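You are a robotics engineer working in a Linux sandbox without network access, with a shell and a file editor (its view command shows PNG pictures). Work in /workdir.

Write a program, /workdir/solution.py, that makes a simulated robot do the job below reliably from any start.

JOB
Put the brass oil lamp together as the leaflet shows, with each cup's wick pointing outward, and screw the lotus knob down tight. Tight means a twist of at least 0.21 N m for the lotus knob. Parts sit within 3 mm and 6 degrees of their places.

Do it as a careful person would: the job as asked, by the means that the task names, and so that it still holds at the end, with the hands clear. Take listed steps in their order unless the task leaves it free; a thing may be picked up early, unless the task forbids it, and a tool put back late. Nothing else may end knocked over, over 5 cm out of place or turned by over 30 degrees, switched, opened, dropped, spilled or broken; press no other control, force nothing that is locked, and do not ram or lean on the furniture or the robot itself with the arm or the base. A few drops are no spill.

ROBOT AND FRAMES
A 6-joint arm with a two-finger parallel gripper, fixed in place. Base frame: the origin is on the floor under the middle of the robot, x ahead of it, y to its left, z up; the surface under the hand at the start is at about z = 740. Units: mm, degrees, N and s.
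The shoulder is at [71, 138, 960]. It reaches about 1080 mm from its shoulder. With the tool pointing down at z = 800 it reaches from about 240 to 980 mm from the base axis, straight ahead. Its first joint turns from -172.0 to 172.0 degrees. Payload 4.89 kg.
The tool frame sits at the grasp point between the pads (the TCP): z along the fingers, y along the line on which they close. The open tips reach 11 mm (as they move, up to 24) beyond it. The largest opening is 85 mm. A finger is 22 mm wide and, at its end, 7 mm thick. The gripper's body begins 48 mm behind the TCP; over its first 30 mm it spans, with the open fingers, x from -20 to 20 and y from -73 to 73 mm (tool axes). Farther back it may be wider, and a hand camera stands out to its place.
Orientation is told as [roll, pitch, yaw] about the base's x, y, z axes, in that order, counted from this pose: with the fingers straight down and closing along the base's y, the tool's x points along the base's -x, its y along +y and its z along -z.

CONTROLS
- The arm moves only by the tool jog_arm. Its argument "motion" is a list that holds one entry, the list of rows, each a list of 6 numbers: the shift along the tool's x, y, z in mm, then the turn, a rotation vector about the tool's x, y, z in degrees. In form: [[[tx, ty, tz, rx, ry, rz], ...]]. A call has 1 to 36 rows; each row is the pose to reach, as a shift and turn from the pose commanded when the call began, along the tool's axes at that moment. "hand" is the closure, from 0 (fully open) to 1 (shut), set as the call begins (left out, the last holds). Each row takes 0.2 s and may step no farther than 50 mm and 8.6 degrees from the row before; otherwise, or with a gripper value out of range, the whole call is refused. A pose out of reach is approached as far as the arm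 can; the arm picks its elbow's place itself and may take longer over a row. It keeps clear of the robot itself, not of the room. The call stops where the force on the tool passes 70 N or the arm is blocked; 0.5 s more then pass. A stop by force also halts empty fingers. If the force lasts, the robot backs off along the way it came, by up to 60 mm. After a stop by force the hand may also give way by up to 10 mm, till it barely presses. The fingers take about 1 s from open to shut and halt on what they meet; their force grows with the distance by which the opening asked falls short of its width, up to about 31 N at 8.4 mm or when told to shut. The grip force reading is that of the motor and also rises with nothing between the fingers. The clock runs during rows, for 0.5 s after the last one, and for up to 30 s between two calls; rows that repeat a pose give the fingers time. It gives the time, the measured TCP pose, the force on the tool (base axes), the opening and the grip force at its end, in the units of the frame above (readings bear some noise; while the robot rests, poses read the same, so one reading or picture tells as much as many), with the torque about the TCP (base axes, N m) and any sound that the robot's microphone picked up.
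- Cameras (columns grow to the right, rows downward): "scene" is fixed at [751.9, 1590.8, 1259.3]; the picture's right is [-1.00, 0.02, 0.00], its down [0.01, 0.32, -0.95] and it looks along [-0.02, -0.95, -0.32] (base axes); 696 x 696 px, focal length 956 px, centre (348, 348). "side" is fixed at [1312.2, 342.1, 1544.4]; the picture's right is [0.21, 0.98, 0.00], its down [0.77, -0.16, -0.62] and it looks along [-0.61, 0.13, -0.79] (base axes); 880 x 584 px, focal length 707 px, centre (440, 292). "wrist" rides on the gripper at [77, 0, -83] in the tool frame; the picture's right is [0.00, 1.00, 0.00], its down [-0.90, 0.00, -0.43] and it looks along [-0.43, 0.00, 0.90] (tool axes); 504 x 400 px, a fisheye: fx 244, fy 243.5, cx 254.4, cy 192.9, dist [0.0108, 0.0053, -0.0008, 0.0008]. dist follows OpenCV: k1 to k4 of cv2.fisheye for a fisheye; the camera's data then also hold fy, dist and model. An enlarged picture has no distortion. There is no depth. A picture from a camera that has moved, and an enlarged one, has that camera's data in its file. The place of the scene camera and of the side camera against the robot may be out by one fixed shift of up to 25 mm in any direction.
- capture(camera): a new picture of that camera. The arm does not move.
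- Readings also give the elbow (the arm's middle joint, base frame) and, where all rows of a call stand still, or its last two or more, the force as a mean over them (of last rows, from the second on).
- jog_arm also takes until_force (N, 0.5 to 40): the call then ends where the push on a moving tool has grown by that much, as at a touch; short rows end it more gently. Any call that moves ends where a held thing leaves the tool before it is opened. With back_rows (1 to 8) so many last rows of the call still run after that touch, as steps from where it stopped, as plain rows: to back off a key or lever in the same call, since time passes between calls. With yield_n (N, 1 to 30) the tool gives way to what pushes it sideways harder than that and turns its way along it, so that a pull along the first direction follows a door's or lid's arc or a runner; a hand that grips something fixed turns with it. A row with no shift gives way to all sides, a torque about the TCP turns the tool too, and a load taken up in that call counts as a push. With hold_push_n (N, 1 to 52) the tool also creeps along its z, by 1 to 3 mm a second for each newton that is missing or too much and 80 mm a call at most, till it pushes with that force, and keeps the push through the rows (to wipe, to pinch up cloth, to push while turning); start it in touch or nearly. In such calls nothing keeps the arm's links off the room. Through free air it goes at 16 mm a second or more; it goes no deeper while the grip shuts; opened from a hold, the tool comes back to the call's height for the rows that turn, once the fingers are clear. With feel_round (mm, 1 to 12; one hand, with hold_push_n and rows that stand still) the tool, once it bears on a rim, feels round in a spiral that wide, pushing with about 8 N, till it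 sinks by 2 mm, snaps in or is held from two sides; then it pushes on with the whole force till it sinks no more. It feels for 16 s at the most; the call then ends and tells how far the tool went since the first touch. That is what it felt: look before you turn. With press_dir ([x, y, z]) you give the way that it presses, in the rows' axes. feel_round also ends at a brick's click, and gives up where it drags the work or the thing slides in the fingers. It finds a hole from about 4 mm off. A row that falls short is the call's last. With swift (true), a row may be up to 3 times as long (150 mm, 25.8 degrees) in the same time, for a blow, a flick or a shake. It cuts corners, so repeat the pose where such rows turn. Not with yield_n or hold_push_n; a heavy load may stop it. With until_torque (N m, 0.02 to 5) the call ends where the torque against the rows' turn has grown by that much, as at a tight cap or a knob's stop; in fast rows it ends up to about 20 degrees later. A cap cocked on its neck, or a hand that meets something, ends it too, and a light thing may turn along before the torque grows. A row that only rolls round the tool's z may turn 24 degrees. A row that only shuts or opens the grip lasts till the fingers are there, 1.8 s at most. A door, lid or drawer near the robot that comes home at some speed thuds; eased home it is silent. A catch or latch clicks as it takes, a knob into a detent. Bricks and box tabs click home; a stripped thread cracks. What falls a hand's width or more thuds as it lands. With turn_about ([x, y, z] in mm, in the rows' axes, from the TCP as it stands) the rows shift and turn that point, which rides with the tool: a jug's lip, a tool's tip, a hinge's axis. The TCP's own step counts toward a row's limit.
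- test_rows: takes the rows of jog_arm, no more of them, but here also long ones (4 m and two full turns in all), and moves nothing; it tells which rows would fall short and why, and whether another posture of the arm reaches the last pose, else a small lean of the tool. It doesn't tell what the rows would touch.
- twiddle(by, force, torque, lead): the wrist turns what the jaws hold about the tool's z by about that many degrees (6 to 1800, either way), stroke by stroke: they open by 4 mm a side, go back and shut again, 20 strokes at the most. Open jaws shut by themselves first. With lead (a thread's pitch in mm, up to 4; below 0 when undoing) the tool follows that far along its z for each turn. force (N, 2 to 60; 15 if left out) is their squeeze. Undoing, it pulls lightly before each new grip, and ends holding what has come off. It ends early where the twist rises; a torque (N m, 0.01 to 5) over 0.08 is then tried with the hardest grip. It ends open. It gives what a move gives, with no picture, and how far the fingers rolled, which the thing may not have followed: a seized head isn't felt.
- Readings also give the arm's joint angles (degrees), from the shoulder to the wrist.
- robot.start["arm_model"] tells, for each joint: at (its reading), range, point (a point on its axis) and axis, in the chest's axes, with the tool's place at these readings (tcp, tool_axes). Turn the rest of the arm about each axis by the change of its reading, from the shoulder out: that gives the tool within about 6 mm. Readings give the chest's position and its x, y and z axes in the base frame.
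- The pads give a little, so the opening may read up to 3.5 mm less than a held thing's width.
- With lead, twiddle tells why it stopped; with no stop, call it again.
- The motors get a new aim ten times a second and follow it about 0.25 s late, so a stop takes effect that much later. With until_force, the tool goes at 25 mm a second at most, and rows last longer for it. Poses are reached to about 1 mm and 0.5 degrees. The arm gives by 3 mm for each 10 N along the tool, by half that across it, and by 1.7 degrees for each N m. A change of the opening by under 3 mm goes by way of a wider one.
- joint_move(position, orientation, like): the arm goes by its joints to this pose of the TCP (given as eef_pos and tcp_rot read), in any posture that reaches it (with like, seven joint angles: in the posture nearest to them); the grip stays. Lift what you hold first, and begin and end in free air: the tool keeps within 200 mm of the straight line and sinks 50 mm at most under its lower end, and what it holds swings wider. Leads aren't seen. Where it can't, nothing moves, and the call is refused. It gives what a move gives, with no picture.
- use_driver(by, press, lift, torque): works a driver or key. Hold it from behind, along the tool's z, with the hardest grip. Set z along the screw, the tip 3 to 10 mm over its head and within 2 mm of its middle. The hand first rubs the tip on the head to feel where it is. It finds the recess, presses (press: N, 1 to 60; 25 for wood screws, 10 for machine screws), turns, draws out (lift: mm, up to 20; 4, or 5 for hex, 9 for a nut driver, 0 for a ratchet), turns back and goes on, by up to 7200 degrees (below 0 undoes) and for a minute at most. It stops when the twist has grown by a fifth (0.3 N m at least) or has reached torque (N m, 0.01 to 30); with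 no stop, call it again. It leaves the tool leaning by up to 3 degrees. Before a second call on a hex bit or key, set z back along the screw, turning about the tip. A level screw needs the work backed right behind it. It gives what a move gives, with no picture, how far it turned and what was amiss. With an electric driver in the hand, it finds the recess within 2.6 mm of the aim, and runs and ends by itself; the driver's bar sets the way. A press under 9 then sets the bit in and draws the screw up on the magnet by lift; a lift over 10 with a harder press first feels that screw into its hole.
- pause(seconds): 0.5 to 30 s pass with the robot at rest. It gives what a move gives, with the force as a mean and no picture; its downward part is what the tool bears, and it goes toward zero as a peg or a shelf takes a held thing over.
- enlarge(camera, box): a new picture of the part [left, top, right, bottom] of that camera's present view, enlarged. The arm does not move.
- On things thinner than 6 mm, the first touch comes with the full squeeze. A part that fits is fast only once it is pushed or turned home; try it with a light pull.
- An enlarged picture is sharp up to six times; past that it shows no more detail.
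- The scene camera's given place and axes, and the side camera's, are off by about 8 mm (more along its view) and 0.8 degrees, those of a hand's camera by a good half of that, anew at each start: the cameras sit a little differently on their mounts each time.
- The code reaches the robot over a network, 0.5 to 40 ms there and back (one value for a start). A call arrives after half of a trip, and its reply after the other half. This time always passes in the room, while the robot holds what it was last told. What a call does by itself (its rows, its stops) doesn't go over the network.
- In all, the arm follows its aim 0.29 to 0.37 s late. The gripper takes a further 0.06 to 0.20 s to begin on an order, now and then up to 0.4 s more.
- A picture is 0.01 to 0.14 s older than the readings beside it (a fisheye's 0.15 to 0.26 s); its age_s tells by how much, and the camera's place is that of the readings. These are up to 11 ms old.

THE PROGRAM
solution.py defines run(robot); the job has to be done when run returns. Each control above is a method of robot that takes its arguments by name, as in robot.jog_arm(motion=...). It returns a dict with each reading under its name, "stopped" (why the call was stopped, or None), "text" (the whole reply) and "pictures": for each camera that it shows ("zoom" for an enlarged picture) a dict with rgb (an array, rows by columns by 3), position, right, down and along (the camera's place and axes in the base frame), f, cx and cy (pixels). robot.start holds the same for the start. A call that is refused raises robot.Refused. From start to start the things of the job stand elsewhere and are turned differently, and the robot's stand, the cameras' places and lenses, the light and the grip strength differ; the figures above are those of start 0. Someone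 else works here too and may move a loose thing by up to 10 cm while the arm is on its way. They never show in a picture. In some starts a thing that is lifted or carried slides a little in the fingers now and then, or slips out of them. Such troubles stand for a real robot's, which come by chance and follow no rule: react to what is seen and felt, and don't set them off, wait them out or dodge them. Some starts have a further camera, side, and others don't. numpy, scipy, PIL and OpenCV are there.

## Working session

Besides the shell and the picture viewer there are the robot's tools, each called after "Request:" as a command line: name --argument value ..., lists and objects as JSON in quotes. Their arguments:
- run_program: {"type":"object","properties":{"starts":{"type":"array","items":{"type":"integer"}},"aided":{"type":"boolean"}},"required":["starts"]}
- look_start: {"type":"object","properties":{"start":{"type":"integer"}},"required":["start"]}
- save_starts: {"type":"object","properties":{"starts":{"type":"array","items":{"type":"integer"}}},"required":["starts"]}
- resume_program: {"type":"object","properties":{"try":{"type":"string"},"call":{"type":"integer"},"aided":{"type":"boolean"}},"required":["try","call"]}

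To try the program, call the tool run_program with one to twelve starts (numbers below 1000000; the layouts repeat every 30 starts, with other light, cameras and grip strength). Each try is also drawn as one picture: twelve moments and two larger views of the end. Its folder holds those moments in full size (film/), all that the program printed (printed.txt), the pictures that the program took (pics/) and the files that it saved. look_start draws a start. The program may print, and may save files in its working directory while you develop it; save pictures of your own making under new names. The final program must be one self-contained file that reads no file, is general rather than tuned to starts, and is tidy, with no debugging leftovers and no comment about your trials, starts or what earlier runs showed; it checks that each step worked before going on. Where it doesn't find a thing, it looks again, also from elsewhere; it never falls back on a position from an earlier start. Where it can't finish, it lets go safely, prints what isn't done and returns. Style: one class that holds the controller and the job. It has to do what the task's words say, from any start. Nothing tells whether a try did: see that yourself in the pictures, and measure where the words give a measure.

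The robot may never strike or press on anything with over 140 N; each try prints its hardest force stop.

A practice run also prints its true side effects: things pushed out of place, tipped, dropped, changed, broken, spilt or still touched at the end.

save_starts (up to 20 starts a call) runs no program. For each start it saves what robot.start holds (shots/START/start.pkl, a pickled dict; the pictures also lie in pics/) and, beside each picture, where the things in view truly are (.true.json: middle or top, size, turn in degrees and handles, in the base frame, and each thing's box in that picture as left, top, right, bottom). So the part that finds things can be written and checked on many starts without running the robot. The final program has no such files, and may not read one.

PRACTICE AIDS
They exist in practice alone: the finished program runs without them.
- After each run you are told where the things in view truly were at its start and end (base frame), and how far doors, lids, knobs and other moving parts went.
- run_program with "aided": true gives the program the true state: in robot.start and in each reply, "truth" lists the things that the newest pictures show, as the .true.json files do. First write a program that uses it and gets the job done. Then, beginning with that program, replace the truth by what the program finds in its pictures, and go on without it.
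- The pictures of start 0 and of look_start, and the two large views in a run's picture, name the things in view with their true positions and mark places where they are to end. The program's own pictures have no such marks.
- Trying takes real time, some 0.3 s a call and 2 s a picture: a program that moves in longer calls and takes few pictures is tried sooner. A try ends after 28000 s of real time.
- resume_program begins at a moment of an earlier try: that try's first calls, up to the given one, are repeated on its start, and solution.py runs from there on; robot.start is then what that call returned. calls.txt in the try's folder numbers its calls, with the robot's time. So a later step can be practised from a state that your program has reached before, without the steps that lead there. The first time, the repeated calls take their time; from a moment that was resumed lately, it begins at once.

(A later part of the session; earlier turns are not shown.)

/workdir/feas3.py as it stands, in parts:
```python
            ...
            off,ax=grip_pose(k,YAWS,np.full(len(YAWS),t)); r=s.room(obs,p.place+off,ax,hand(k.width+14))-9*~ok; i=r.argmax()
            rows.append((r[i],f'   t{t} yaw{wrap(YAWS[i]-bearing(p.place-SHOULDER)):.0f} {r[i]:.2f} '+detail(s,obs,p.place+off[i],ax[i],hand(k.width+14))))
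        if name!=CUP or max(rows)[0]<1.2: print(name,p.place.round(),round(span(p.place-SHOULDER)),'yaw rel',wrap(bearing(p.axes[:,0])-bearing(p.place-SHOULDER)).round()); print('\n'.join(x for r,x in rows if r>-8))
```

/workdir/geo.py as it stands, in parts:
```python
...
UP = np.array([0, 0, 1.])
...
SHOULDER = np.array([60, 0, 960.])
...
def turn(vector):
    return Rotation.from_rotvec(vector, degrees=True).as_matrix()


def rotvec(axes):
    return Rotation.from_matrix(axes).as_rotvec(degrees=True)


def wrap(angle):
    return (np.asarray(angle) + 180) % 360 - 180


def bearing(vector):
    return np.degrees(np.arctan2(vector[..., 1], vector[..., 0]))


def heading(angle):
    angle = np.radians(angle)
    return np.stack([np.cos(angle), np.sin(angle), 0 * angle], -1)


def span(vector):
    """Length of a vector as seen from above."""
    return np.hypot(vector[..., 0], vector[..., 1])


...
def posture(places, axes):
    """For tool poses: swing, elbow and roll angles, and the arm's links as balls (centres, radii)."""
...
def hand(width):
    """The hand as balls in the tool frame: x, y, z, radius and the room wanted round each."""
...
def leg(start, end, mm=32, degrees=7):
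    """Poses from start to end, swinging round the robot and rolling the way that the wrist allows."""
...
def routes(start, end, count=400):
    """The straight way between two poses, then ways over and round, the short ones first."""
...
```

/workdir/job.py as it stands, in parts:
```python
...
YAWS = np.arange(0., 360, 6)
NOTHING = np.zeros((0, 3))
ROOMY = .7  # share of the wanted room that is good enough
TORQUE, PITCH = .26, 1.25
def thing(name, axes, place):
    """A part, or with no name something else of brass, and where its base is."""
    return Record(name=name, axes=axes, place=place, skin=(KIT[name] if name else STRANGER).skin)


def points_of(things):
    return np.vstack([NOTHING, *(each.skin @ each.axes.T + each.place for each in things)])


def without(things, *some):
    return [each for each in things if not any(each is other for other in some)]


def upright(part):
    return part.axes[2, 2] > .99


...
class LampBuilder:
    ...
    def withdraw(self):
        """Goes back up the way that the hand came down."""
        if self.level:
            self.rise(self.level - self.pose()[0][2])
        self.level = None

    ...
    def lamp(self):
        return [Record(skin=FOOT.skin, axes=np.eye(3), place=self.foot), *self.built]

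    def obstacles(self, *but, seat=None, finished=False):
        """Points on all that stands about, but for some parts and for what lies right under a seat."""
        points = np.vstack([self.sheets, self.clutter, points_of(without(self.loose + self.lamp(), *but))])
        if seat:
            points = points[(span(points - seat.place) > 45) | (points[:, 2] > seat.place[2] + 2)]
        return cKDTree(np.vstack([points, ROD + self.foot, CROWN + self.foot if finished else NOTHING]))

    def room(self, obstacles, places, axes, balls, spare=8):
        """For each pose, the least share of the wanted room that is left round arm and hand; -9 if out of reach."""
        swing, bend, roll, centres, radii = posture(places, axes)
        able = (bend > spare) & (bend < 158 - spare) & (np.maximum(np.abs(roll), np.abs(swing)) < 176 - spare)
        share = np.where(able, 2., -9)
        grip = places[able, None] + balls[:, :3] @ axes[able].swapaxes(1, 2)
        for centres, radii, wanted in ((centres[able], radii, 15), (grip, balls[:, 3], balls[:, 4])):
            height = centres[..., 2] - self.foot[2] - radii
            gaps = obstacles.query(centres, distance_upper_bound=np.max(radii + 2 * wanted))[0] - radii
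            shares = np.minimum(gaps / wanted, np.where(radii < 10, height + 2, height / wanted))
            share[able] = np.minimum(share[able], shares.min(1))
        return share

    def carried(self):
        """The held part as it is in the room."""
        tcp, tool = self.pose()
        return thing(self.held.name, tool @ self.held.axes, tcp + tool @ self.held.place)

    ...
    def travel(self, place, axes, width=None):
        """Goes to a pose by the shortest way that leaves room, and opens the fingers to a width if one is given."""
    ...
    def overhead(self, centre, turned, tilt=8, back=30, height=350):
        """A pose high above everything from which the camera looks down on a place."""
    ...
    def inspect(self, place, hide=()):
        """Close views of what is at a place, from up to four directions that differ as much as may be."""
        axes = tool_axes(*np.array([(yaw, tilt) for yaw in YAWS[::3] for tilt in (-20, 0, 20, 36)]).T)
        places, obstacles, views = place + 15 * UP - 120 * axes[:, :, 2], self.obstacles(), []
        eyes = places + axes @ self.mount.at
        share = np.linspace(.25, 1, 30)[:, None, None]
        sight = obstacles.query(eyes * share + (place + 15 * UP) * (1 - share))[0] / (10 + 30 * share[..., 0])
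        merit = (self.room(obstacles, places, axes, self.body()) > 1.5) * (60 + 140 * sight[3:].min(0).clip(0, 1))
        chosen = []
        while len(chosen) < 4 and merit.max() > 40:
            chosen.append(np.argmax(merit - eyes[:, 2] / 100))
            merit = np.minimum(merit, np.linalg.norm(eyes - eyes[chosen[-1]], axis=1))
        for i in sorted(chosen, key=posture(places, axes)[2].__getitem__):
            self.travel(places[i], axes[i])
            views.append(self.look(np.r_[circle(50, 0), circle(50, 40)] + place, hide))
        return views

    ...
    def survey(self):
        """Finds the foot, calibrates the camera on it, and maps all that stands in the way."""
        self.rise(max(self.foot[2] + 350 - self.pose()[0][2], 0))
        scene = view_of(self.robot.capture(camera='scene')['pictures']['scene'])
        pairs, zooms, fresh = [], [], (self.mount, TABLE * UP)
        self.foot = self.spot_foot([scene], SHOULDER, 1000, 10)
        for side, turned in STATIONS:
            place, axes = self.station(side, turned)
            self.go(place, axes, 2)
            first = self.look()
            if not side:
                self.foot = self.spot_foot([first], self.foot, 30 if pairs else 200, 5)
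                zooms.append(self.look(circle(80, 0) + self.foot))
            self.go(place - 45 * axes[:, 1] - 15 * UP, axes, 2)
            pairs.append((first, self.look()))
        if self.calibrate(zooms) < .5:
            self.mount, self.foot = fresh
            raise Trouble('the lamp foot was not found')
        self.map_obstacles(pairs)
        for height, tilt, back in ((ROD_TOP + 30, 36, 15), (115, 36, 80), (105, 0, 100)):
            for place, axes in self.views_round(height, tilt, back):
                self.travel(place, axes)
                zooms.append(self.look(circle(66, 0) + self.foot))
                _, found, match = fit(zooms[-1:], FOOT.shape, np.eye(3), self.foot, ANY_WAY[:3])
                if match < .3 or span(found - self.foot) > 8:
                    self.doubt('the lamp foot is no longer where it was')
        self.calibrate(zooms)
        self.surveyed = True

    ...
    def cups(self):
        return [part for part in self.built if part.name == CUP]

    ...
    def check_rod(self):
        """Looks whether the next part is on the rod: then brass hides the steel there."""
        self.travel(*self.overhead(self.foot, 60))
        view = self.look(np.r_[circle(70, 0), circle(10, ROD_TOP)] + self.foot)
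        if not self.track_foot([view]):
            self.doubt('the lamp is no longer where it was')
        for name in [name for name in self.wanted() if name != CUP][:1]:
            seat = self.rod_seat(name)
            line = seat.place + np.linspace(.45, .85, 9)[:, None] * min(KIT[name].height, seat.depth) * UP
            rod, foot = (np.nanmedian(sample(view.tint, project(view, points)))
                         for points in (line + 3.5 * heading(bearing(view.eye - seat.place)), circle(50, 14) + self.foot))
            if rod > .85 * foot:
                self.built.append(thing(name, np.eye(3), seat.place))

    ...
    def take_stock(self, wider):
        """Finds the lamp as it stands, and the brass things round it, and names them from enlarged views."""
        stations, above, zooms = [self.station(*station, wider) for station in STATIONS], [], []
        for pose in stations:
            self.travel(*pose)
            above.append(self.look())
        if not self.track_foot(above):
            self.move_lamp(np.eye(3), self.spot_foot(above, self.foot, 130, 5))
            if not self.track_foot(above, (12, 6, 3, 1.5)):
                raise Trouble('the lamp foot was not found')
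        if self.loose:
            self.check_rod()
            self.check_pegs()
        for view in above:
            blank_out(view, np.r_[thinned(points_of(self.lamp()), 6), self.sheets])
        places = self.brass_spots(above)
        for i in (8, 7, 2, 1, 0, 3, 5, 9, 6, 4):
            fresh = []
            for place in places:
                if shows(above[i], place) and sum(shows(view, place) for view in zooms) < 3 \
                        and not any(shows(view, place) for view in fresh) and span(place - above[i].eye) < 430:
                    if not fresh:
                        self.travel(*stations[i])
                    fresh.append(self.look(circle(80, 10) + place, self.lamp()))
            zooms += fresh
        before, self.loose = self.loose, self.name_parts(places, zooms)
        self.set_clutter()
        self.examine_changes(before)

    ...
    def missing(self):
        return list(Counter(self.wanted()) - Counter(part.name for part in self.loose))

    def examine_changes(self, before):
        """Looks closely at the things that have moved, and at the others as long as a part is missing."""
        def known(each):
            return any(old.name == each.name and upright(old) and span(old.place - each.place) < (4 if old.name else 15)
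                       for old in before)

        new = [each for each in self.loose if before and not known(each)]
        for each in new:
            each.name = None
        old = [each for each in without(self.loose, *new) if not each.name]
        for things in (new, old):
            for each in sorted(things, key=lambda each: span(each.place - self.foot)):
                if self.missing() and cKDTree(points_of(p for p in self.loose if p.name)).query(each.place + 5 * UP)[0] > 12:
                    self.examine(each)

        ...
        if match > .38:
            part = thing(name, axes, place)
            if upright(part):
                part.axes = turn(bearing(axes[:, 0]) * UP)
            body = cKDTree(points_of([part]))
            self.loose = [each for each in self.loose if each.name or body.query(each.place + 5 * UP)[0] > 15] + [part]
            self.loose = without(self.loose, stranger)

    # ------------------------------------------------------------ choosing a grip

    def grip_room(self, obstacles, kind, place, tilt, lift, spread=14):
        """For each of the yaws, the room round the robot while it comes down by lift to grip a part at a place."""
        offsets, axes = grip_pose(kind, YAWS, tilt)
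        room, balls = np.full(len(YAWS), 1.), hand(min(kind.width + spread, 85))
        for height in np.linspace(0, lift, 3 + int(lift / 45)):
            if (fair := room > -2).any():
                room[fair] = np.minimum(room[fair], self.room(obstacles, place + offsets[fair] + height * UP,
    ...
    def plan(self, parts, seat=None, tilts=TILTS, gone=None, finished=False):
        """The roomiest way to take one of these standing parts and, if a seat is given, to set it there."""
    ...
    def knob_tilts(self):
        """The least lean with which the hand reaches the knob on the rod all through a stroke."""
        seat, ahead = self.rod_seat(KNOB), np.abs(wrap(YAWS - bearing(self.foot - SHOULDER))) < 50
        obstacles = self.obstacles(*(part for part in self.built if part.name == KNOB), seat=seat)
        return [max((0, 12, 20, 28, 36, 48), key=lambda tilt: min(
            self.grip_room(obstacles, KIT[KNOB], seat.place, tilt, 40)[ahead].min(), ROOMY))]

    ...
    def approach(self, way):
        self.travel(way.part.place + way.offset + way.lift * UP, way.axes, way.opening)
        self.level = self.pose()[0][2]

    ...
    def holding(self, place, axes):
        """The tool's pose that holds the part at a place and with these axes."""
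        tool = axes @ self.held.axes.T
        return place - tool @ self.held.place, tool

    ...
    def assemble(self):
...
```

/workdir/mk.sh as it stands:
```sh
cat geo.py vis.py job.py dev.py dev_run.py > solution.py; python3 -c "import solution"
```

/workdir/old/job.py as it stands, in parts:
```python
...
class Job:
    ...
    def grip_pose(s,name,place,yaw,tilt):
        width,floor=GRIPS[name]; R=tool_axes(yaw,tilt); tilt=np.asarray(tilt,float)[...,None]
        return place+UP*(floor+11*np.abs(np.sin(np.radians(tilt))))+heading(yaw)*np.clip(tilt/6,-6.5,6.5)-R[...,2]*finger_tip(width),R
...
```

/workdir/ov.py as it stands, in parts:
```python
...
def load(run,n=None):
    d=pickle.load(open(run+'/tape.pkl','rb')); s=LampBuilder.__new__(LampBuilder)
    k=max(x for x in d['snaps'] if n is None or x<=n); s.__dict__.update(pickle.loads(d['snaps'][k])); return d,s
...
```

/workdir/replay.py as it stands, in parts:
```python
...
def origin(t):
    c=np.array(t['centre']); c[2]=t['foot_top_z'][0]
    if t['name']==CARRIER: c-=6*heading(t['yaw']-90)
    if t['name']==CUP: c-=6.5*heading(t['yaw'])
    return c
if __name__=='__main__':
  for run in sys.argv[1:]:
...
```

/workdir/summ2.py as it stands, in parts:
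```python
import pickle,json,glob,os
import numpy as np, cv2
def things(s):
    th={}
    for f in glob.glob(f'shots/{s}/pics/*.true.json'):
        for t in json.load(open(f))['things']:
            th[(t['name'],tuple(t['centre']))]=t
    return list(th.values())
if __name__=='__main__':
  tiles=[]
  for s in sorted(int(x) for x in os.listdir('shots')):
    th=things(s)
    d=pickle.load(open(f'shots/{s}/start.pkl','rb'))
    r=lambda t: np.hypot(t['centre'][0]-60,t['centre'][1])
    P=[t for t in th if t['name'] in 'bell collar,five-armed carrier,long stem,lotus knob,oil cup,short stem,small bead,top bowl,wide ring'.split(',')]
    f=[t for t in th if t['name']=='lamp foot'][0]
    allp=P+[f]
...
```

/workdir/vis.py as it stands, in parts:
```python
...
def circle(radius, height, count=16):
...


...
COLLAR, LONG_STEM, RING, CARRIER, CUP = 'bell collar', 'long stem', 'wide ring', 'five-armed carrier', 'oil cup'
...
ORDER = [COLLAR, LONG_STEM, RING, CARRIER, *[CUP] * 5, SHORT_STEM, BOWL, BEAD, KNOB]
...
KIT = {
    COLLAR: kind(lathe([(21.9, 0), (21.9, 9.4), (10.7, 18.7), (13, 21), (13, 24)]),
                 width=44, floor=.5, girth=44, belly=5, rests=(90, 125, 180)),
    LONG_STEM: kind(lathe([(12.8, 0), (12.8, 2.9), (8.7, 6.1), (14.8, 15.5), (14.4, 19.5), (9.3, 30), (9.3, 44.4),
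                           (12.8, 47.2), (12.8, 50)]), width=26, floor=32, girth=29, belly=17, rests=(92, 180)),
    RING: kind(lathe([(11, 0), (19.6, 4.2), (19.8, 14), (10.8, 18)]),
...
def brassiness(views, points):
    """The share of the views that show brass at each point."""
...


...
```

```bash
            if not self.sink(*self.holding(seat.place + (.5 if name == CUP else -.5) * UP, axes)) and name == CUP:
                self.rise(2)
            self.release()
        self.withdraw()

    def set_down(self, axes):
        """Sets the held part, leaning as these axes do, on a clear place of the table where it is easily taken again."""
        part, obstacles = thing(self.held.name, axes, np.zeros(3)), self.obstacles(finished=True)
        known = np.array([self.foot, *(each.place for each in self.loose), *self.emptied])
        places = (known + np.array([.25, .5, .75, 1])[:, None, None, None] * (known[:, None] - known)).reshape(-1, 3)
        places = thinned(places * [1, 1, 0] + self.foot[2] * UP, 30)
        clear = obstacles.query(places + 10 * UP)[0] - span(points_of([part])).max()
        merit = np.minimum(clear, 50) / 40 - np.abs(span(places - SHOULDER) - 690) / 300 \
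            - np.maximum(190 - span(places - self.foot), 0) / 120
        turns = turn(YAWS[:, None] * UP) @ axes
        offsets, tools = self.holding(np.zeros(3), turns)
        balls = hand(self.held.width)
        lowest = min(points_of([part])[:, 2].min(), (offsets[0, 2] + balls[:, :3] @ tools[0, 2] - balls[:, 3]).min() - 1)
        lead = int(round(bearing(axes[:, 0 if upright(part) else 2]) / 6)) + 30
        balls, best = hand(min(self.held.width + 11, 85)), (-np.inf,)
        for i in np.argsort(-merit)[:16]:
            base = places[i] - lowest * UP
            room = np.min([self.room(obstacles, base + offsets + height * UP, tools, balls) for height in (0, 35)], 0)
            again = self.grip_room(obstacles, KIT[part.name], places[i], 0 if axes[2, 2] > .8 else 42, 45).clip(0)
            score = 3 * room.clip(None, 1) + np.roll(again, -lead) + again.mean() + merit[i] - np.abs(wrap(YAWS)) / 2000
            best = max(best, (score.max(), i, score.argmax()))
        part.place, part.axes = places[best[1]] - lowest * UP, turns[best[2]]
        self.put(Record(place=part.place, depth=0), part.axes)
        if lowest > -.5 and upright(part):
            self.loose.append(part)
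        else:
            self.loose.append(thing(None, np.eye(3), points_of([part]).mean(0) * [1, 1, 0] + self.foot[2] * UP))
            self.examine(self.loose[-1])

    def screw(self, angle):
        """Turns the gripped knob by up to this angle and lets go of it; True if it got tight."""
        pose = self.pose()
        if pose[1][2, 2] < -.995:
            self.order(self.robot.twiddle, by=angle, force=30, torque=TORQUE, lead=PITCH)
            return 'torque asked for' in str(self.state['stopped'])
        start, at = wrap(bearing(self.foot - SHOULDER) + 135 - bearing(pose[1][:, 1])), 0
        for _ in range(angle // 90):
            self.orbit(pose, self.foot, at, start)
            self.fingers(0)
            tight, at = not self.orbit(pose, self.foot, start, start - 90, until_torque=TORQUE), start - 90
            self.release()
            if tight:
                return True
        return False

    # ------------------------------------------------------------ the steps

    def move_aside(self, way):
        self.take(way)
        self.set_down(way.part.axes if upright(way.part) else way.end)

    def stand_up_fallen(self):
        for _ in range(4):
            ways = [self.plan_righting(part) for part in self.loose if part.name and not upright(part)]
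            if not any(way.room > 0 for way in ways):
                return
            self.move_aside(max(ways, key=lambda way: way.score))

    def clear_surroundings(self):
        """Moves the parts that the lamp's arms and cups would keep the hand from."""
        for part in [part for part in self.loose if part.name not in (None, CARRIER) and upright(part)]:
            later = self.plan([part], finished=True).room
            if later < ROOMY and (way := self.plan([part])).room > max(later + .2, 0):
                self.move_aside(way)

    def make_room(self, parts, seat, tilts, way):
        """Moves one of the parts, or a neighbour, to a better place if that gives more room; False if not."""
        movable = [part for part in self.loose if part.name and upright(part)]
        movable.sort(key=lambda each: min(span(each.place - part.place) for part in parts))
        for part in movable[:len(parts) + 4]:
            after = way.seat_room if part.name == parts[0].name else self.plan(parts, seat, tilts, gone=part).room
            if after > way.room + .2 and (detour := self.plan([part])).room > max(way.room + .2, -.5):
                self.move_aside(detour)
                return True
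        return False

    def add(self, name):
        """Builds in one part and checks that it is there."""
        seat, tilts = self.next_seat(name), self.knob_tilts() if name == KNOB else TILTS
        for detours in range(4):
            parts = [part for part in self.loose if part.name == name and upright(part)]
            if not parts:
                raise Trouble(f'the {name} was not found' if name in self.missing() else f'the {name} has fallen over')
            way = self.plan(parts, seat, tilts)
            if way.room > ROOMY or detours == 3 or not self.make_room(parts, seat, tilts, way):
                break
        if way.room < -.5:
            raise Trouble(f'there is no room to take the {name}')
        count = len(self.built)
        self.take(way)
        self.put(seat, way.end)
        if name != CUP:
            self.check_rod()
        if name in (CARRIER, CUP):
            self.check_pegs()
        if len(self.built) <= count:
            raise Trouble(f'the {name} is not on the lamp')

    def set_wicks(self, limits):
        """Measures where the wicks point and twists the cups that are off by more than the round's limit."""
        for limit in limits:
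            self.check_pegs()
            if CUP in self.wanted():
                raise Trouble('a cup has come off')
            errors = []
            for cup in self.cups():
                cup.axes, place, _ = fit_part([self.look(points_of([cup]))], CUP, cup.axes, cup.place)
                errors.append(wrap(bearing(place - self.foot) - bearing(cup.axes[:, 0])))
            if np.abs(errors).max() <= limit:
                return
            for cup, error in zip(self.cups(), errors):
                if abs(error) > limit and (way := self.plan([cup])).room > 0:
                    self.approach(way)
                    self.grip(way)
                    self.orbit(self.pose(), cup.place, 0, error)
                    self.release()
                    self.withdraw()
        raise Trouble('a wick does not point outward')

    def tighten(self):
        """Screws the knob tight and checks that it has come down on the bead."""
        knob, seat = next(part for part in self.built if part.name == KNOB), self.rod_seat(KNOB)
        knob.place = seat.place + 4 * UP
        way = self.plan([knob], tilts=self.knob_tilts())
        if way.room < -.5:
            raise Trouble('the lotus knob is out of reach')
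        self.approach(way)
        self.grip(way)
        twisted = any(self.screw(1080) for _ in range(3))
        self.withdraw()
        if not twisted:
            raise Trouble('the lotus knob does not get tight')
        _, place, match = fit(self.inspect(seat.place), KIT[KNOB].shape, np.eye(3), knob.place, ANY_WAY[:3], (8, 4, 2, 1.5))
        if match < .2:
            self.doubt('the lotus knob is hard to see')
        elif place[2] > seat.place[2] + 3:
            raise Trouble('the lotus knob is not down on the bead')
        self.tight = True

    def assemble(self):
        while wanted := self.wanted():
            self.stand_up_fallen()
            if wanted[0] == CARRIER:
                self.clear_surroundings()
            if wanted[0] == SHORT_STEM:
                self.set_wicks((2.5, 3, 3.5, 4.5, 5))
            self.add(wanted[0])
        if not self.tight:
            self.tighten()
        self.set_wicks((4, 4.5, 5, 5))

    def back_off(self):
        """Lifts the hand clear and puts down what it still holds."""
        self.order(self.robot.pause, seconds=2)
        if not self.held and self.state['grasp_force'] > 5 or self.state['gripper_width'] < 15:
            self.fingers(max(self.state['gripper_width'] + 11, 32))
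        self.withdraw()
        if self.held:
            self.set_down(self.carried().axes)

    def build(self):
        """Does the job; after any trouble it takes stock anew and goes on from what it finds."""
        repeats = 0
        while repeats < 4 and sum(self.troubles.values()) < 20:
            try:
                if self.troubles:
                    self.back_off()
                if not self.surveyed:
                    self.survey()
                self.take_stock(wider=max(repeats - 1, 0) if self.loose else repeats)
                self.assemble()
                return print('The lamp is built and its knob is tight.')
            except (Trouble, self.robot.Refused) as trouble:
                print(f'Trouble: {trouble}.')
                self.troubles[len(self.built), str(trouble)] += 1
                repeats = self.troubles[len(self.built), str(trouble)]
        with suppress(Trouble, self.robot.Refused):
            self.back_off()
        print('Not done:', ', '.join(self.wanted() + ['tightening the knob'] * (not self.tight)) or 'setting the wicks')
E
python3 - <<'E'
s=open('geo.py').read()
s=s.replace("from types import","from collections import Counter\nfrom contextlib import suppress\nfrom itertools import product\nfrom types import").replace("from scipy.optimize import linear_sum_assignment\n","")
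s=s.replace("SHOULDER = np.array([60, 0, 960.])","SHOULDER = np.array([60, 0, 960.])\nTABLE = 740.")
s+='''

def routes(start, end, count=400):
    """The straight way between two poses, then ways over and round, the short ones first."""
    yield [start, end]
    random, (places, axes), found = np.random.default_rng(0), leg(start, end, mm=10, degrees=2), []
    for bold in np.linspace(0, 1, count):
        top = max(start[0][2], end[0][2]) + random.uniform(-20, 40 + 170 * bold)
        route = [start, end]
        for i in np.sort(random.beta(.35, .35, 2) * (len(places) - 1)).round().astype(int):
            via = places[i] + random.normal(0, 100 * bold ** 2, 3) * [1, 1, 0]
            route.insert(-1, (via + (top - via[2]) * min(random.uniform(0, 3), 1) * UP, axes[i]))
        found.append(route)
    yield from sorted(found, key=lambda route: np.linalg.norm(np.diff([p for p, _ in route], axis=0), axis=1).sum())
'''
open('geo.py','w').write(s)
s=open('vis.py').read()
s=s.replace('''    return Record(shape=shape, skin=skin, height=max(p[:, 2].max() for p in shape), width=width, floor=floor,
                  girth=girth, belly=belly, rests=rests)''','''    height = max(piece[:, 2].max() for piece in shape)
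    steady = np.degrees(np.arctan2(span(skin[skin[:, 2] < .5]).max(), height / 2))
    return Record(shape=shape, skin=skin, height=height, width=width, floor=floor, girth=girth, belly=belly,
                  rests=rests, steady=steady)''').replace('''at one
    of these tilts and is gripped at the height belly, where it has this girth.''','''at one
    of these tilts and is gripped at the height belly, where it has this girth. Tilted less than steady, it stands up.''')
s=s.replace("FOOT = kind(","CROWN = np.vstack([circle(radius, z, 100) for radius in (30, 55, 80, 92) for z in (122, 137, 152)])\nFOOT = kind(")
s=s.replace('''def blank_out(view, centres, radii):''','''def blank_out(view, centres, radii=2.5):''').replace("    ahead = (centres","    radii = np.broadcast_to(radii, len(centres))\n    ahead = (centres")
open('vis.py','w').write(s)
s=open('job.py').read()
s=s.replace("self.foot = np.array([0, 0, 740.])","self.foot = TABLE * UP").replace("np.array([0, 0, TABLE])","TABLE * UP")
open('job.py','w').write(s)
E
cat geo.py vis.py job.py > /tmp/x.py && python3 -c "
import sys; sys.path.insert(0,'/tmp'); import x; print({n:round(k.steady) for n,k in x.KIT.items()})"
```

```text
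{'bell collar': 61, 'long stem': 27, 'wide ring': 52, 'five-armed carrier': 82, 'oil cup': 40, 'short stem': 33, 'top bowl': 56, 'small bead': 53, 'lotus knob': 23}
```

```bash
cd /workdir && python3 - <<'E'
s=open('job.py').read()
def rep(a,b):
    global s
    assert s.count(a)==1,(s.count(a),a)
    s=s.replace(a,b)
a=s.index("        new = [each for each in self.loose if before and not known(each)]"); b=s.index("    # ------------------------------------------------------------ choosing a grip")
s=s[:a]+'''        for each in sorted(self.loose, key=lambda each: (known(each), span(each.place - self.foot))):
            settled = each.name and (known(each) or not before)
            if not settled and any(each is other for other in self.loose):
                name, each.name = each.name, None
                if not (self.missing() and self.examine(each)):
                    each.name = name

    def examine(self, stranger):
        """Looks closely whether a thing is one of the missing parts, standing or fallen; True if it is."""
        views = self.inspect(stranger.place, self.lamp() + [part for part in self.loose if part.name])
        name, axes, place, match = max(((name, *fit_tumbled(views, name, stranger.place)) for name in self.missing()),
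                                       key=lambda found: found[3])
        if match < .38:
            return False
        part = thing(name, axes, place)
        if upright(part):
            part.axes = turn(bearing(axes[:, 0]) * UP)
        body = cKDTree(points_of([part]))
        self.loose = [each for each in without(self.loose, stranger)
                      if each.name or body.query(each.place + 5 * UP)[0] > 15] + [part]
        return True

'''+s[b:]
rep('''        share = np.linspace(.25, 1, 30)[:, None, None]
        sight = obstacles.query(eyes * share + (place + 15 * UP) * (1 - share))[0] / (10 + 30 * share[..., 0])
        merit = (self.room(obstacles, places, axes, self.body()) > 1.5) * (60 + 140 * sight[3:].min(0).clip(0, 1))
''','''        sight = obstacles.query(np.linspace(place + 15 * UP, eyes, 30)[10:])[0].min(0)
        merit = (self.room(obstacles, places, axes, self.body()) > 1.5) * (60 + 7 * sight.clip(0, 20))
''')
rep("        if self.loose:\n            self.check_rod()","        if self.emptied:\n            self.check_rod()")
rep("wider=max(repeats - 1, 0) if self.loose else repeats","wider=max(repeats - 1, 0)")
rep("self.travel(*self.overhead(self.foot, 60))","self.travel(*self.overhead(self.foot, 60 * (-1) ** self.troubles.total()))")
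rep("sum(self.troubles.values()) < 20","self.troubles.total() < 20")
rep('''        self.put(Record(place=part.place, depth=0), part.axes)
        if lowest > -.5 and upright(part):''','''        stood = upright(self.carried())
        self.put(Record(place=part.place, depth=0), part.axes)
        if stood:''')
open('job.py','w').write(s)
E
python3 --version
cat > dev.py <<'E'
import pickle,time,os,traceback
class Tape:
    """records every reply so that the run can be replayed offline"""
    def __init__(s,robot): s.r=robot; s.start=robot.start; s.Refused=robot.Refused; s.log=[]; s.truth={}; s.see(robot.start)
    def see(s,r):
        for t in r.get('truth') or []:
            old=[k for k in s.truth if k[0]==t['name'] and (t['name'] not in('oil cup','leaflet') or span(np.array(k[1])-t['centre'])<30)]
            for k in old: del s.truth[k]
            s.truth[t['name'],tuple(t['centre'])]=t
    def __getattr__(s,n):
        def call(**k):
            r=getattr(s.r,n)(**k); s.see(r); s.log.append((n,k,r)); return r
        return call
def R(x,n=1): return np.round(np.asarray(x,float),n).tolist()
def org(t): return np.array(t['centre'])-6*(t['name']==CARRIER)*heading(t['yaw']-90)-6.5*(t['name']==CUP)*heading(t['yaw'])
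LINES=[]; SNAPS={}; CUR=[]
def log(*o):
    s=CUR[0]; LINES.append(' '.join(map(str,(f'[{s.n()} {s.state["clock"]:.0f}s]',*o))))
_fit,_fit_part,_fit_tumbled=fit,fit_part,fit_tumbled
import sys
def caller(): return sys._getframe(2).f_code.co_name
def fit(views,shape,axes,place,*a,**k):
    f=_fit(views,shape,axes,place,*a,**k); c=caller()
    if c in('track_foot','fit_lamp','tighten','check_grip','check_pegs'):
        t=f'{c[-4:]}{R(f[1]-place)}' + (f'r{R(rotvec(f[0]@axes.T)[2])}' if c=='fit_lamp' else '')+f'm{f[2]:.2f}'
        if c=='check_pegs': t=f'c{f[2]:.2f}/{brassiness(views,f[1]+circle(15,24)).mean():.2f}'
        LINES[-1]+=' '+t.replace(', ',',')
    return f
def fit_part(views,name,axes,place,*a,**k):
    f=_fit_part(views,name,axes,place,*a,**k); c=caller(); s=CUR[0]
    if c=='take': log('seen',R(f[1]-place,2),R(f[2],2),'dyaw',R(rotvec(f[0]@axes.T)[2]))
    if c=='set_wicks':
        t=s.near(CUP,f[1]); LINES[-1]+=f" w{wrap(bearing(f[0][:,0])-bearing(f[1]-s.foot)):.1f}"+(f"(t{wrap(t['yaw']-bearing(f[1]-s.foot)):.1f})" if t else '')
    return f
def fit_tumbled(views,name,place):
    f=_fit_tumbled(views,name,place); t=CUR[0].near(name,f[1])
    log('tumbled',name,len(views),R(f[1]),'tilt',R(np.degrees(np.arccos(min(f[0][2,2],1))),0),'m',R(f[2],2),t and (t['centre'],t['tilt'])); return f
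class Dev(LampBuilder):
    base=0
    def __init__(s,r): super().__init__(r); CUR[:]=[s]; log('start')
    def n(s): return s.base+len(s.robot.log)
    def snap(s): SNAPS[s.n()]=pickle.dumps({k:v for k,v in s.__dict__.items() if k not in('robot','base')})
    def near(s,name,p):
        ts=[t for t in s.robot.truth.values() if t['name']==name]
        return min(ts,key=lambda t:np.linalg.norm(org(t)-p)) if ts else None
    def back_off(s): log('TROUBLE',list(s.troubles.items())[-3:],s.state['stopped']); s.snap(); super().back_off()
    def take_stock(s,wider):
        s.snap(); log('stock begins'); super().take_stock(wider); s.snap(); T=list(s.robot.truth.values()); o=[]
        for p in s.loose if T else ():
            t=min(T,key=lambda t:span(org(t)-p.place))
            if upright(p) and (p.name or t['name'] in KIT and t['tilt']<5) and (p.name!=t['name'] or span(org(t)-p.place)>2.5 or p.name==CUP and abs(wrap(bearing(p.axes[:,0])-t['yaw']))>5): o+=['WRONG',p.name,R(p.place),R(bearing(p.axes[:,0])),t['name'],t['centre'],t['yaw'],t['tilt']]
        log('stock',len(s.loose),'missing',s.missing(),*o)
        if o: print(*o)
    def take(s,way):
        s.snap(); log('take',way.part.name,R(way.part.place,0),'room',R(way.room,2),'tilt',R(-np.degrees(np.arcsin(way.axes[2,0]))*1,0),'yaw',R(bearing(way.axes[:,1])-90,0),'' if upright(way.part) else f'FALLEN {way.part.axes[2,2]:.2f}>{way.end[2,2]:.2f}')
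        super().take(way)
    def grip(s,way):
        try: super().grip(way)
        finally: LINES[-1]+=f" grip {s.state['gripper_width']} {s.state['wrist_force']}"
    def sink(s,place,axes,force=4,gentle=9):
        ok=super().sink(place,axes,force,gentle); c=caller2()
        if c in('enter','put') and (gentle or not ok or c=='put'): log(c,'miss',R(s.pose()[0]-place),s.state['wrist_force'],'' if ok else 'STOP')
        return ok
    def put(s,seat,axes):
        log('put',s.held.name,R(seat.place,0),seat.depth); super().put(seat,axes)
    def check_rod(s):
        log('rod'); n=len(s.built); super().check_rod()
        if len(s.built)>n:
            b=s.built[-1]; t=s.near(b.name,b.place); LINES[-1]+=f" ON {b.name} {t and (t['tilt'],t['foot_top_z'][0])}"
        s.snap()
    def check_pegs(s):
        log('pegs'); super().check_pegs(); s.snap()
    def screw(s,angle):
        r=super().screw(angle); log('screw',angle,r,s.state['eef_pos'][2],s.state.get('fingers rolled'),s.state['stopped']); return r
    def orbit(s,pose,centre,a,b,**k):
        r=super().orbit(pose,centre,a,b,**k)
        if k or a==0: log('orbit',R(a),R(b),r,R(wrap(bearing(s.pose()[1][:,1])-bearing(pose[1][:,1]))),s.state['wrist_force'],s.state['wrist_torque'])
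        return r
def caller2(): return sys._getframe(2).f_code.co_name
def finish(s,robot):
    open('log.txt','w').write('\n'.join(LINES)+'\n'); print('built',len(s.built),'tight',s.tight,'calls',s.n())
    pickle.dump(dict(start=robot.start,log=s.robot.log,truth=list(s.robot.truth.values()),snaps=SNAPS),open('tape.pkl','wb'))
def resumed(robot,run,n):
    s=Dev.__new__(Dev); s.__dict__.update(pickle.loads(pickle.load(open(f'/workdir/runs/{run}/tape.pkl','rb'))['snaps'][n]))
    s.robot=Tape(robot); s.base=n; CUR[:]=[s]
    if 'eef_pos' in robot.start: s.state=robot.start
    log('resumed'); return s
E
sh mk.sh
cat > harness.py <<'E'
"""plans whole jobs offline with the true layouts"""
import time
from replay import *
from summ2 import things
def sheet(t,foot):
    n=heading(t['yaw']+90); c=np.array(t['centre'])
    if (foot-c)@n<0: n=-n
    a,h=np.meshgrid(np.linspace(-210,210,70),np.linspace(0,265,50)); a=a.reshape(-1,1); h=h.reshape(-1,1)
    return c*[1,1,0]+a*heading(t['yaw'])+(740+h)*UP+n*(-52+(265-h)/np.tan(np.radians(61)))
class Sim(LampBuilder):
    def __init__(s,st):
        th=things(st); s.foot=origin([t for t in th if t['name']=='lamp foot'][0])
        s.sheets=np.vstack([NOTHING]+[sheet(t,s.foot) for t in th if t['name']=='leaflet'])
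        s.clutter=np.vstack([NOTHING]+[np.vstack([circle(t['size'][0]/2,z,24) for z in np.arange(745,t['foot_top_z'][1]+1,5)])+np.array(t['centre'])*[1,1,0] for t in th if t['name'] not in KIT and t['name'] not in('leaflet','lamp foot')])
        s.loose=[thing(t['name'],turn((t['yaw']-90*(t['name']==CARRIER))*UP),origin(t)) for t in th if t['name'] in KIT]
        s.built=[]; s.held=None; s.emptied=[]; s.troubles=Counter(); s.tight=False; s.level=None; s.out=[]; s.low=9
        s.p=s.overhead(s.foot,0); s.state={'gripper_width':85}
    def pose(s): return s.p
    def go(s,p,a,rest=0,hand=None):
        if hand is not None: s.state['gripper_width']=85*(1-hand)
        pl,ax=leg(s.p,(p,a),mm=10,degrees=3)
        if sys._getframe(1).f_code.co_name=='travel':
            r=s.room(s.obstacles(),pl,ax,s.body(),0).min()
            if r<.8: s.out.append(f'(path {r:.1f})')
        s.p=(p,a)
    def take(s,way):
        if way.room<.95: s.out.append(f'{way.part.name} r{span(way.part.place-SHOULDER):.0f} room {way.room:.2f} t{-np.degrees(np.arcsin(way.axes[2,0])):.0f}')
        s.approach(way); part=way.part; s.p=(part.place+way.offset,way.axes); s.state['gripper_width']=way.width; tcp,tool=s.p
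        s.held=thing(part.name,tool.T@part.axes,(part.place-tcp)@tool); s.held.width=way.width
        s.loose=without(s.loose,part); s.emptied.append(part.place); s.withdraw()
    def put(s,seat,axes):
        s.travel(*s.holding(seat.place+(max(seat.depth,10)+25)*UP,axes))
        if seat.depth: s.built.append(thing(s.held.name,axes,seat.place))
        else: s.out.append(f'aside {s.held.name} {span(seat.place-s.emptied[-1]):.0f}')
        s.held=None; s.state['gripper_width']+=11
    def check_rod(s): s.travel(*s.overhead(s.foot,60))
    def check_pegs(s): s.travel(*s.overhead(s.foot,150,tilt=-6,back=-68,height=310))
    def set_wicks(s,l):
        r=min(s.plan([c]).room for c in s.cups())
        if r<.7: s.out.append(f'twist room {r:.1f}')
    def tighten(s):
        knob=s.built[-1]; knob.place=knob.place+4*UP; t=s.knob_tilts(); w=s.plan([knob],tilts=t); s.approach(w); s.tight=True
        if t[0] or w.room<1: s.out.append(f'knob tilt {t} {w.room:.1f}')
if __name__=='__main__':
  for st in map(int,sys.argv[1:]):
    s=Sim(st); t0=time.time()
    try: s.assemble()
    except Trouble as e: s.out.append('TROUBLE '+str(e))
    print(st,f'r{span(s.foot-SHOULDER):.0f} {time.time()-t0:.0f}s','; '.join(s.out),flush=True)
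E
(python3 harness.py 0 1 2 3 4 5 6 7 8 9 10 11 12 13 14 > /tmp/h1.txt 2>&1 &  python3 harness.py 15 16 17 48 19 20 21 22 23 24 25 26 27 28 29 > /tmp/h2.txt 2>&1; wait); cat /tmp/h1.txt /tmp/h2.txt
```

```text
Python 3.13.15
Still running in the background as job /tmp/bash_jobs.1000/46498a39ea9a (pid 5381).
```

```bash
cat /tmp/h1.txt /tmp/h2.txt; top -bn1 | head -12
```

```text
0 r736 73s aside top bowl 271; aside lotus knob 217; TROUBLE there is no room to take the short stem
1 r807 49s aside lotus knob 370
2 r852 31s twist room -0.1
3 r784 35s 
4 r791 38s aside oil cup 300
5 r848 58s bell collar r999 room 0.17 t42; aside short stem 357; twist room -0.1
6 r585 29s oil cup r695 room 0.88 t-0
7 r785 48s aside oil cup 326; small bead r627 room 0.91 t12
8 r727 30s 
9 r745 39s 
10 r752 49s aside oil cup 216
11 r701 58s wide ring r966 room 0.34 t36
12 r737 34s 
13 r781 28s aside oil cup 155
14 r754 43s aside oil cup 286; TROUBLE the arm has no free way
15 r682 50s 
16 r832 47s oil cup r951 room 0.07 t42; (path 0.4); (path 0.6); aside oil cup 389; small bead r864 room 0.88 t-0; twist room -0.1
17 r882 36s knob tilt [12] 1.0; twist room -0.7
48 r710 39s small bead r511 room 0.93 t6; aside lotus knob 382
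19 r703 30s 
20 r741 44s 
21 r694 36s 
22 r744 61s aside short stem 284; aside oil cup 438; aside lotus knob 180
23 r658 47s oil cup r615 room 0.88 t12
24 r801 40s aside oil cup 254; lotus knob r900 room 0.92 t36; aside lotus knob 266
25 r746 68s aside short stem 216; oil cup r851 room 0.81 t-20; small bead r740 room 0.89 t-6
26 r827 36s bell collar r954 room 0.83 t36; twist room 0.2
27 r785 62s aside oil cup 384; oil cup r857 room 0.95 t-6
28 r739 47s wide ring r951 room 0.47 t36; (path 0.5); (path 0.7); oil cup r782 room 0.91 t-0; oil cup r902 room 0.89 t-0
29 r766 51s aside oil cup 52; aside oil cup 290; aside oil cup 269
top - 23:21:26 up  4:40,  0 users,  load average: 0.06, 0.91, 0.89
Tasks: 73 total, 1 running, 72 sleep, 0 d-sleep, 0 stopped, 0 zombie
%Cpu(s):  0.0 us,  0.0 sy,  0.0 ni,100.0 id,  0.0 wa,  0.0 hi,  0.0 si,  0.0 st 
MiB Mem :   3987.3 total,   3825.8 free,    260.4 used,     50.1 buff/cache     
MiB Swap:      0.0 total,      0.0 free,      0.0 used.   3726.8 avail Mem 

  PID USER      PR  NI    VIRT    RES    SHR S  %CPU  %MEM     TIME+ COMMAND
    1 root      10 -10   67648  13276   9876 S   0.0   0.3   1:30.65 process_a+
    2 root      20   0       0      0      0 S   0.0   0.0   0:00.00 kthreadd
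    3 root      20   0       0      0      0 S   0.0   0.0   0:00.00 pool_work+
    4 root       0 -20       0      0      0 I   0.0   0.0   0:00.00 kworker/R+
    5 root       0 -20       0      0      0 I   0.0   0.0   0:00.00 kworker/R+
```

```bash
cd /workdir && cat > t23.py <<'E'
from harness import *
import cProfile,pstats,traceback
s=Sim(14); pr=cProfile.Profile(); pr.enable()
try: s.assemble()
except Trouble as e:
    tb=sys.exc_info()[2]
    while tb.tb_next: print(tb.tb_frame.f_code.co_name,end=' '); tb=tb.tb_next
    L=tb.tb_frame.f_locals; print(len(s.built),L['at_ends'],L['ends'].round(),s.foot,posture(L['ends'],L['frames'])[:3], s.held and s.held.name)
    pickle.dump(s,open('/tmp/s14.pkl','wb'))
pr.disable(); pstats.Stats(pr).sort_stats('tottime').print_stats(8)
E
python3 t23.py | cut -c1-200 | grep -v '^$'; nproc; python3 feas3.py "0:short stem" 2>&1 | tail -12
```

```text
<module> assemble add put 11 [0.6602359  1.40053355] [[ 733.  541.  825.]
 [ 692.  414. 1022.]] [690. 414. 740.] (array([28.90131687, 21.95088026]), array([14.48641098, 42.47126911]), array([-163.44760221, -164.38049494])) small bead
         4878008 function calls (4877961 primitive calls) in 57.201 seconds
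   Ordered by: internal time
   List reduced from 282 to 8 due to restriction <8>
   ncalls  tottime  percall  cumtime  percall filename:lineno(function)
     2216   37.909    0.017   42.170    0.019 <string>:597(room)
     6670    2.060    0.000   10.319    0.002 <string>:53(posture)
   136067    1.243    0.000    1.243    0.000 {method 'reduce' of 'numpy.ufunc' objects}
     4441    1.001    0.000   11.039    0.002 <string>:101(leg)
      174    0.864    0.005    1.402    0.008 <string>:590(obstacles)
2
start 0 foot [662. 423. 740.]
Traceback (most recent call last):
  File "/workdir/feas3.py", line 11, in <module>
    obs=s.obstacles(but=p); rows=[]
TypeError: LampBuilder.obstacles() got an unexpected keyword argument 'but'
```

```bash
cd /workdir && python3 - <<'E'
s=open('geo.py').read()
a=s.index("def routes(")
s=s[:a]+'''def routes(start, end, count=500):
    """The straight way between two poses, then ways over and round, the short ones first."""
    yield [start, end]
    random, (places, axes), found = np.random.default_rng(0), leg(start, end, mm=10, degrees=2), []
    for bold in np.linspace(0, 1, count):
        top = max(start[0][2], end[0][2]) + random.uniform(-20, 40 + 170 * bold)
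        route = [start, end]
        for i, j in np.sort(random.beta(.35, .35, (2, 2)) * (len(places) - 1), 0).round().astype(int):
            via = places[i] + random.normal(0, 110 * bold ** 2, 3) * [1, 1, 0]
            route.insert(-1, (via + (top - via[2]) * min(random.uniform(0, 3), 1) * UP, axes[j if bold > .5 else i]))
        found.append(route)
    yield from sorted(found, key=lambda route: np.linalg.norm(np.diff([p for p, _ in route], axis=0), axis=1).sum())
'''
open('geo.py','w').write(s)
s=open('job.py').read()
s=s.replace("share = np.where(able, 2., -9)","share = np.where(able, np.minimum(.5 + bend / 30, 2), -9)")
s=s.replace("ROOMY = .7","ROOMY = .55").replace("            - np.maximum(190 - span(places - self.foot), 0) / 120\n","            - np.maximum(170 - span(places - self.foot), 0) / 120 - span(places - self.pose()[0]) / 500\n")
open('job.py','w').write(s)
E
cat > feas4.py <<'E'
from harness import *
def detail(s,obs,place,axes,balls):
    swing,bend,roll,c,r=posture(place[None],axes[None]); c=np.r_[c[0],place+balls[:,:3]@axes.T]; r=np.r_[r,balls[:,3]]
    d,i=obs.query(c); g=d-r; k=(g/np.r_[np.full(46,15),balls[:,4]]).argmin()
    nm='upper' if k<16 else 'elbow' if k<20 else 'fore' if k<37 else 'wrist' if k<46 else 'hand'+str(balls[k-46,:3].round())
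    return f'bend {bend[0]:.0f} {nm}{k} gap {g[k]:.0f} ball {c[k].round()} at {obs.data[i[k]].round()} table {(c[:,2]-r)[r>10].min()-740:.0f}'
for a in sys.argv[1:]:
    st,name=a.split(':'); s=Sim(int(st)); k=KIT[name]; print('start',st,'foot',s.foot)
    p=[p for p in s.loose if p.name==name][0]; s.loose=[q for q in s.loose if q is p or ORDER.index(q.name)>ORDER.index(name)]
    obs=s.obstacles(p); print(p.place,span(p.place-SHOULDER))
    for t in (28,36,42,48,54,60,-36,-48,-60):
        off,ax=grip_pose(k,YAWS,t); r=s.room(obs,p.place+off,ax,hand(k.width+14)); i=r.argmax()
        if r[i]>-9: print(f'   t{t} yaw{wrap(YAWS[i]-bearing(p.place-SHOULDER)):.0f} {r[i]:.2f} '+detail(s,obs,p.place+off[i],ax[i],hand(k.width+14)))
E
python3 feas4.py "0:short stem" "5:bell collar" "11:wide ring"; python3 harness.py 14 22 29
```

```text
start 0 foot [662. 423. 740.]
[1025.  357.  740.] 1028.9188500557273
   t28 yaw10 -3.28 bend 12 elbow18 gap -49 ball [ 475.   85. 1000.] at [ 483.   93. 1005.] table 73
   t36 yaw4 -1.19 bend 30 elbow16 gap -18 ball [ 442.  214. 1047.] at [ 402.  176. 1005.] table 56
   t42 yaw-2 -0.78 bend 37 elbow16 gap -12 ball [ 437.  220. 1056.] at [ 398.  181. 1005.] table 42
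   t48 yaw-2 -0.76 bend 41 elbow16 gap -11 ball [ 437.  219. 1057.] at [ 398.  181. 1005.] table 28
   t54 yaw-2 -1.00 bend 44 elbow16 gap -15 ball [ 439.  218. 1051.] at [ 398.  181. 1005.] table 14
   t60 yaw4 -1.64 bend 45 elbow19 gap -25 ball [ 460.  139. 1039.] at [ 449.  128. 1005.] table -0
   t-36 yaw-170 -1.34 bend 29 elbow16 gap -20 ball [ 446.  208. 1045.] at [ 407.  172. 1005.] table 87
   t-48 yaw-170 -1.00 bend 41 elbow16 gap -15 ball [ 447.  201. 1058.] at [ 411.  168. 1005.] table 66
   t-60 yaw-164 -2.37 bend 43 fore22 gap -35 ball [ 519.   59. 1005.] at [ 516.   58. 1005.] table 14
start 5 foot [403. 776. 740.]
[488. 903. 740.] 999.2962523696364
   t28 yaw19 -0.90 bend 31 upper12 gap -13 ball [ 146.  348. 1036.] at [ 144.  350. 1005.] table 51
   t36 yaw19 -0.01 bend 40 upper12 gap -0 ball [ 151.  344. 1049.] at [ 150.  350. 1005.] table 34
   t42 yaw19 0.17 bend 45 hand[  6.  55. -32.]113 gap 1 ball [430. 876. 784.] at [427. 876. 776.] table 20
   t48 yaw19 -0.30 bend 48 fore23 gap -5 ball [ 355.  373. 1029.] at [ 357.  350. 1005.] table 6
   t54 yaw19 -1.14 bend 50 hand[ 82.   0. -94.]141 gap -9 ball [474. 767. 751.] at [467. 768. 745.] table -8
   t60 yaw-29 -2.74 bend 42 upper11 gap -32 ball [  79.  338. 1004.] at [  77.  350. 1005.] table -22
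   t-36 yaw-161 -0.01 bend 40 upper12 gap -0 ball [ 151.  344. 1049.] at [ 150.  350. 1005.] table 65
   t-48 yaw-161 -0.30 bend 48 fore23 gap -5 ball [ 355.  373. 1029.] at [ 357.  350. 1005.] table 44
   t-60 yaw-167 -1.61 bend 52 fore22 gap -24 ball [ 341.  359. 1015.] at [ 339.  350. 1005.] table -8
start 11 foot [247. 676. 740.]
[497. 861. 740.] 965.5516557906159
   t28 yaw3 0.08 bend 47 upper9 gap 1 ball [  91.  274. 1050.] at [  92.  285. 1005.] table 52
   t36 yaw9 0.34 bend 54 upper9 gap 5 ball [  97.  272. 1053.] at [  98.  285. 1005.] table 35
   t42 yaw9 0.30 bend 58 upper9 gap 5 ball [ 100.  272. 1053.] at [  98.  285. 1005.] table 21
   t48 yaw9 0.04 bend 61 upper9 gap 1 ball [ 103.  273. 1049.] at [ 104.  285. 1005.] table 7
   t54 yaw-15 -0.86 bend 60 upper9 gap -12 ball [  76.  279. 1037.] at [  74.  286. 1005.] table -7
   t60 yaw-57 -2.65 bend 29 upper10 gap -34 ball [ 45. 314. 979.] at [ 44. 305. 973.] table -21
   t-36 yaw-171 0.34 bend 54 upper9 gap 5 ball [  97.  272. 1053.] at [  98.  285. 1005.] table 66
   t-48 yaw-171 0.04 bend 61 upper9 gap 1 ball [ 103.  273. 1049.] at [ 104.  285. 1005.] table 45
   t-60 yaw-165 -1.13 bend 62 upper9 gap -17 ball [ 119.  275. 1031.] at [ 123.  284. 1005.] table -6
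14 r754 61s aside oil cup 102; (path 0.3); (path 0.6); (path 0.8)
22 r744 64s aside short stem 284; oil cup r844 room 0.69 t-12; aside lotus knob 156
29 r766 72s aside oil cup 52; aside oil cup 290; aside oil cup 269
```

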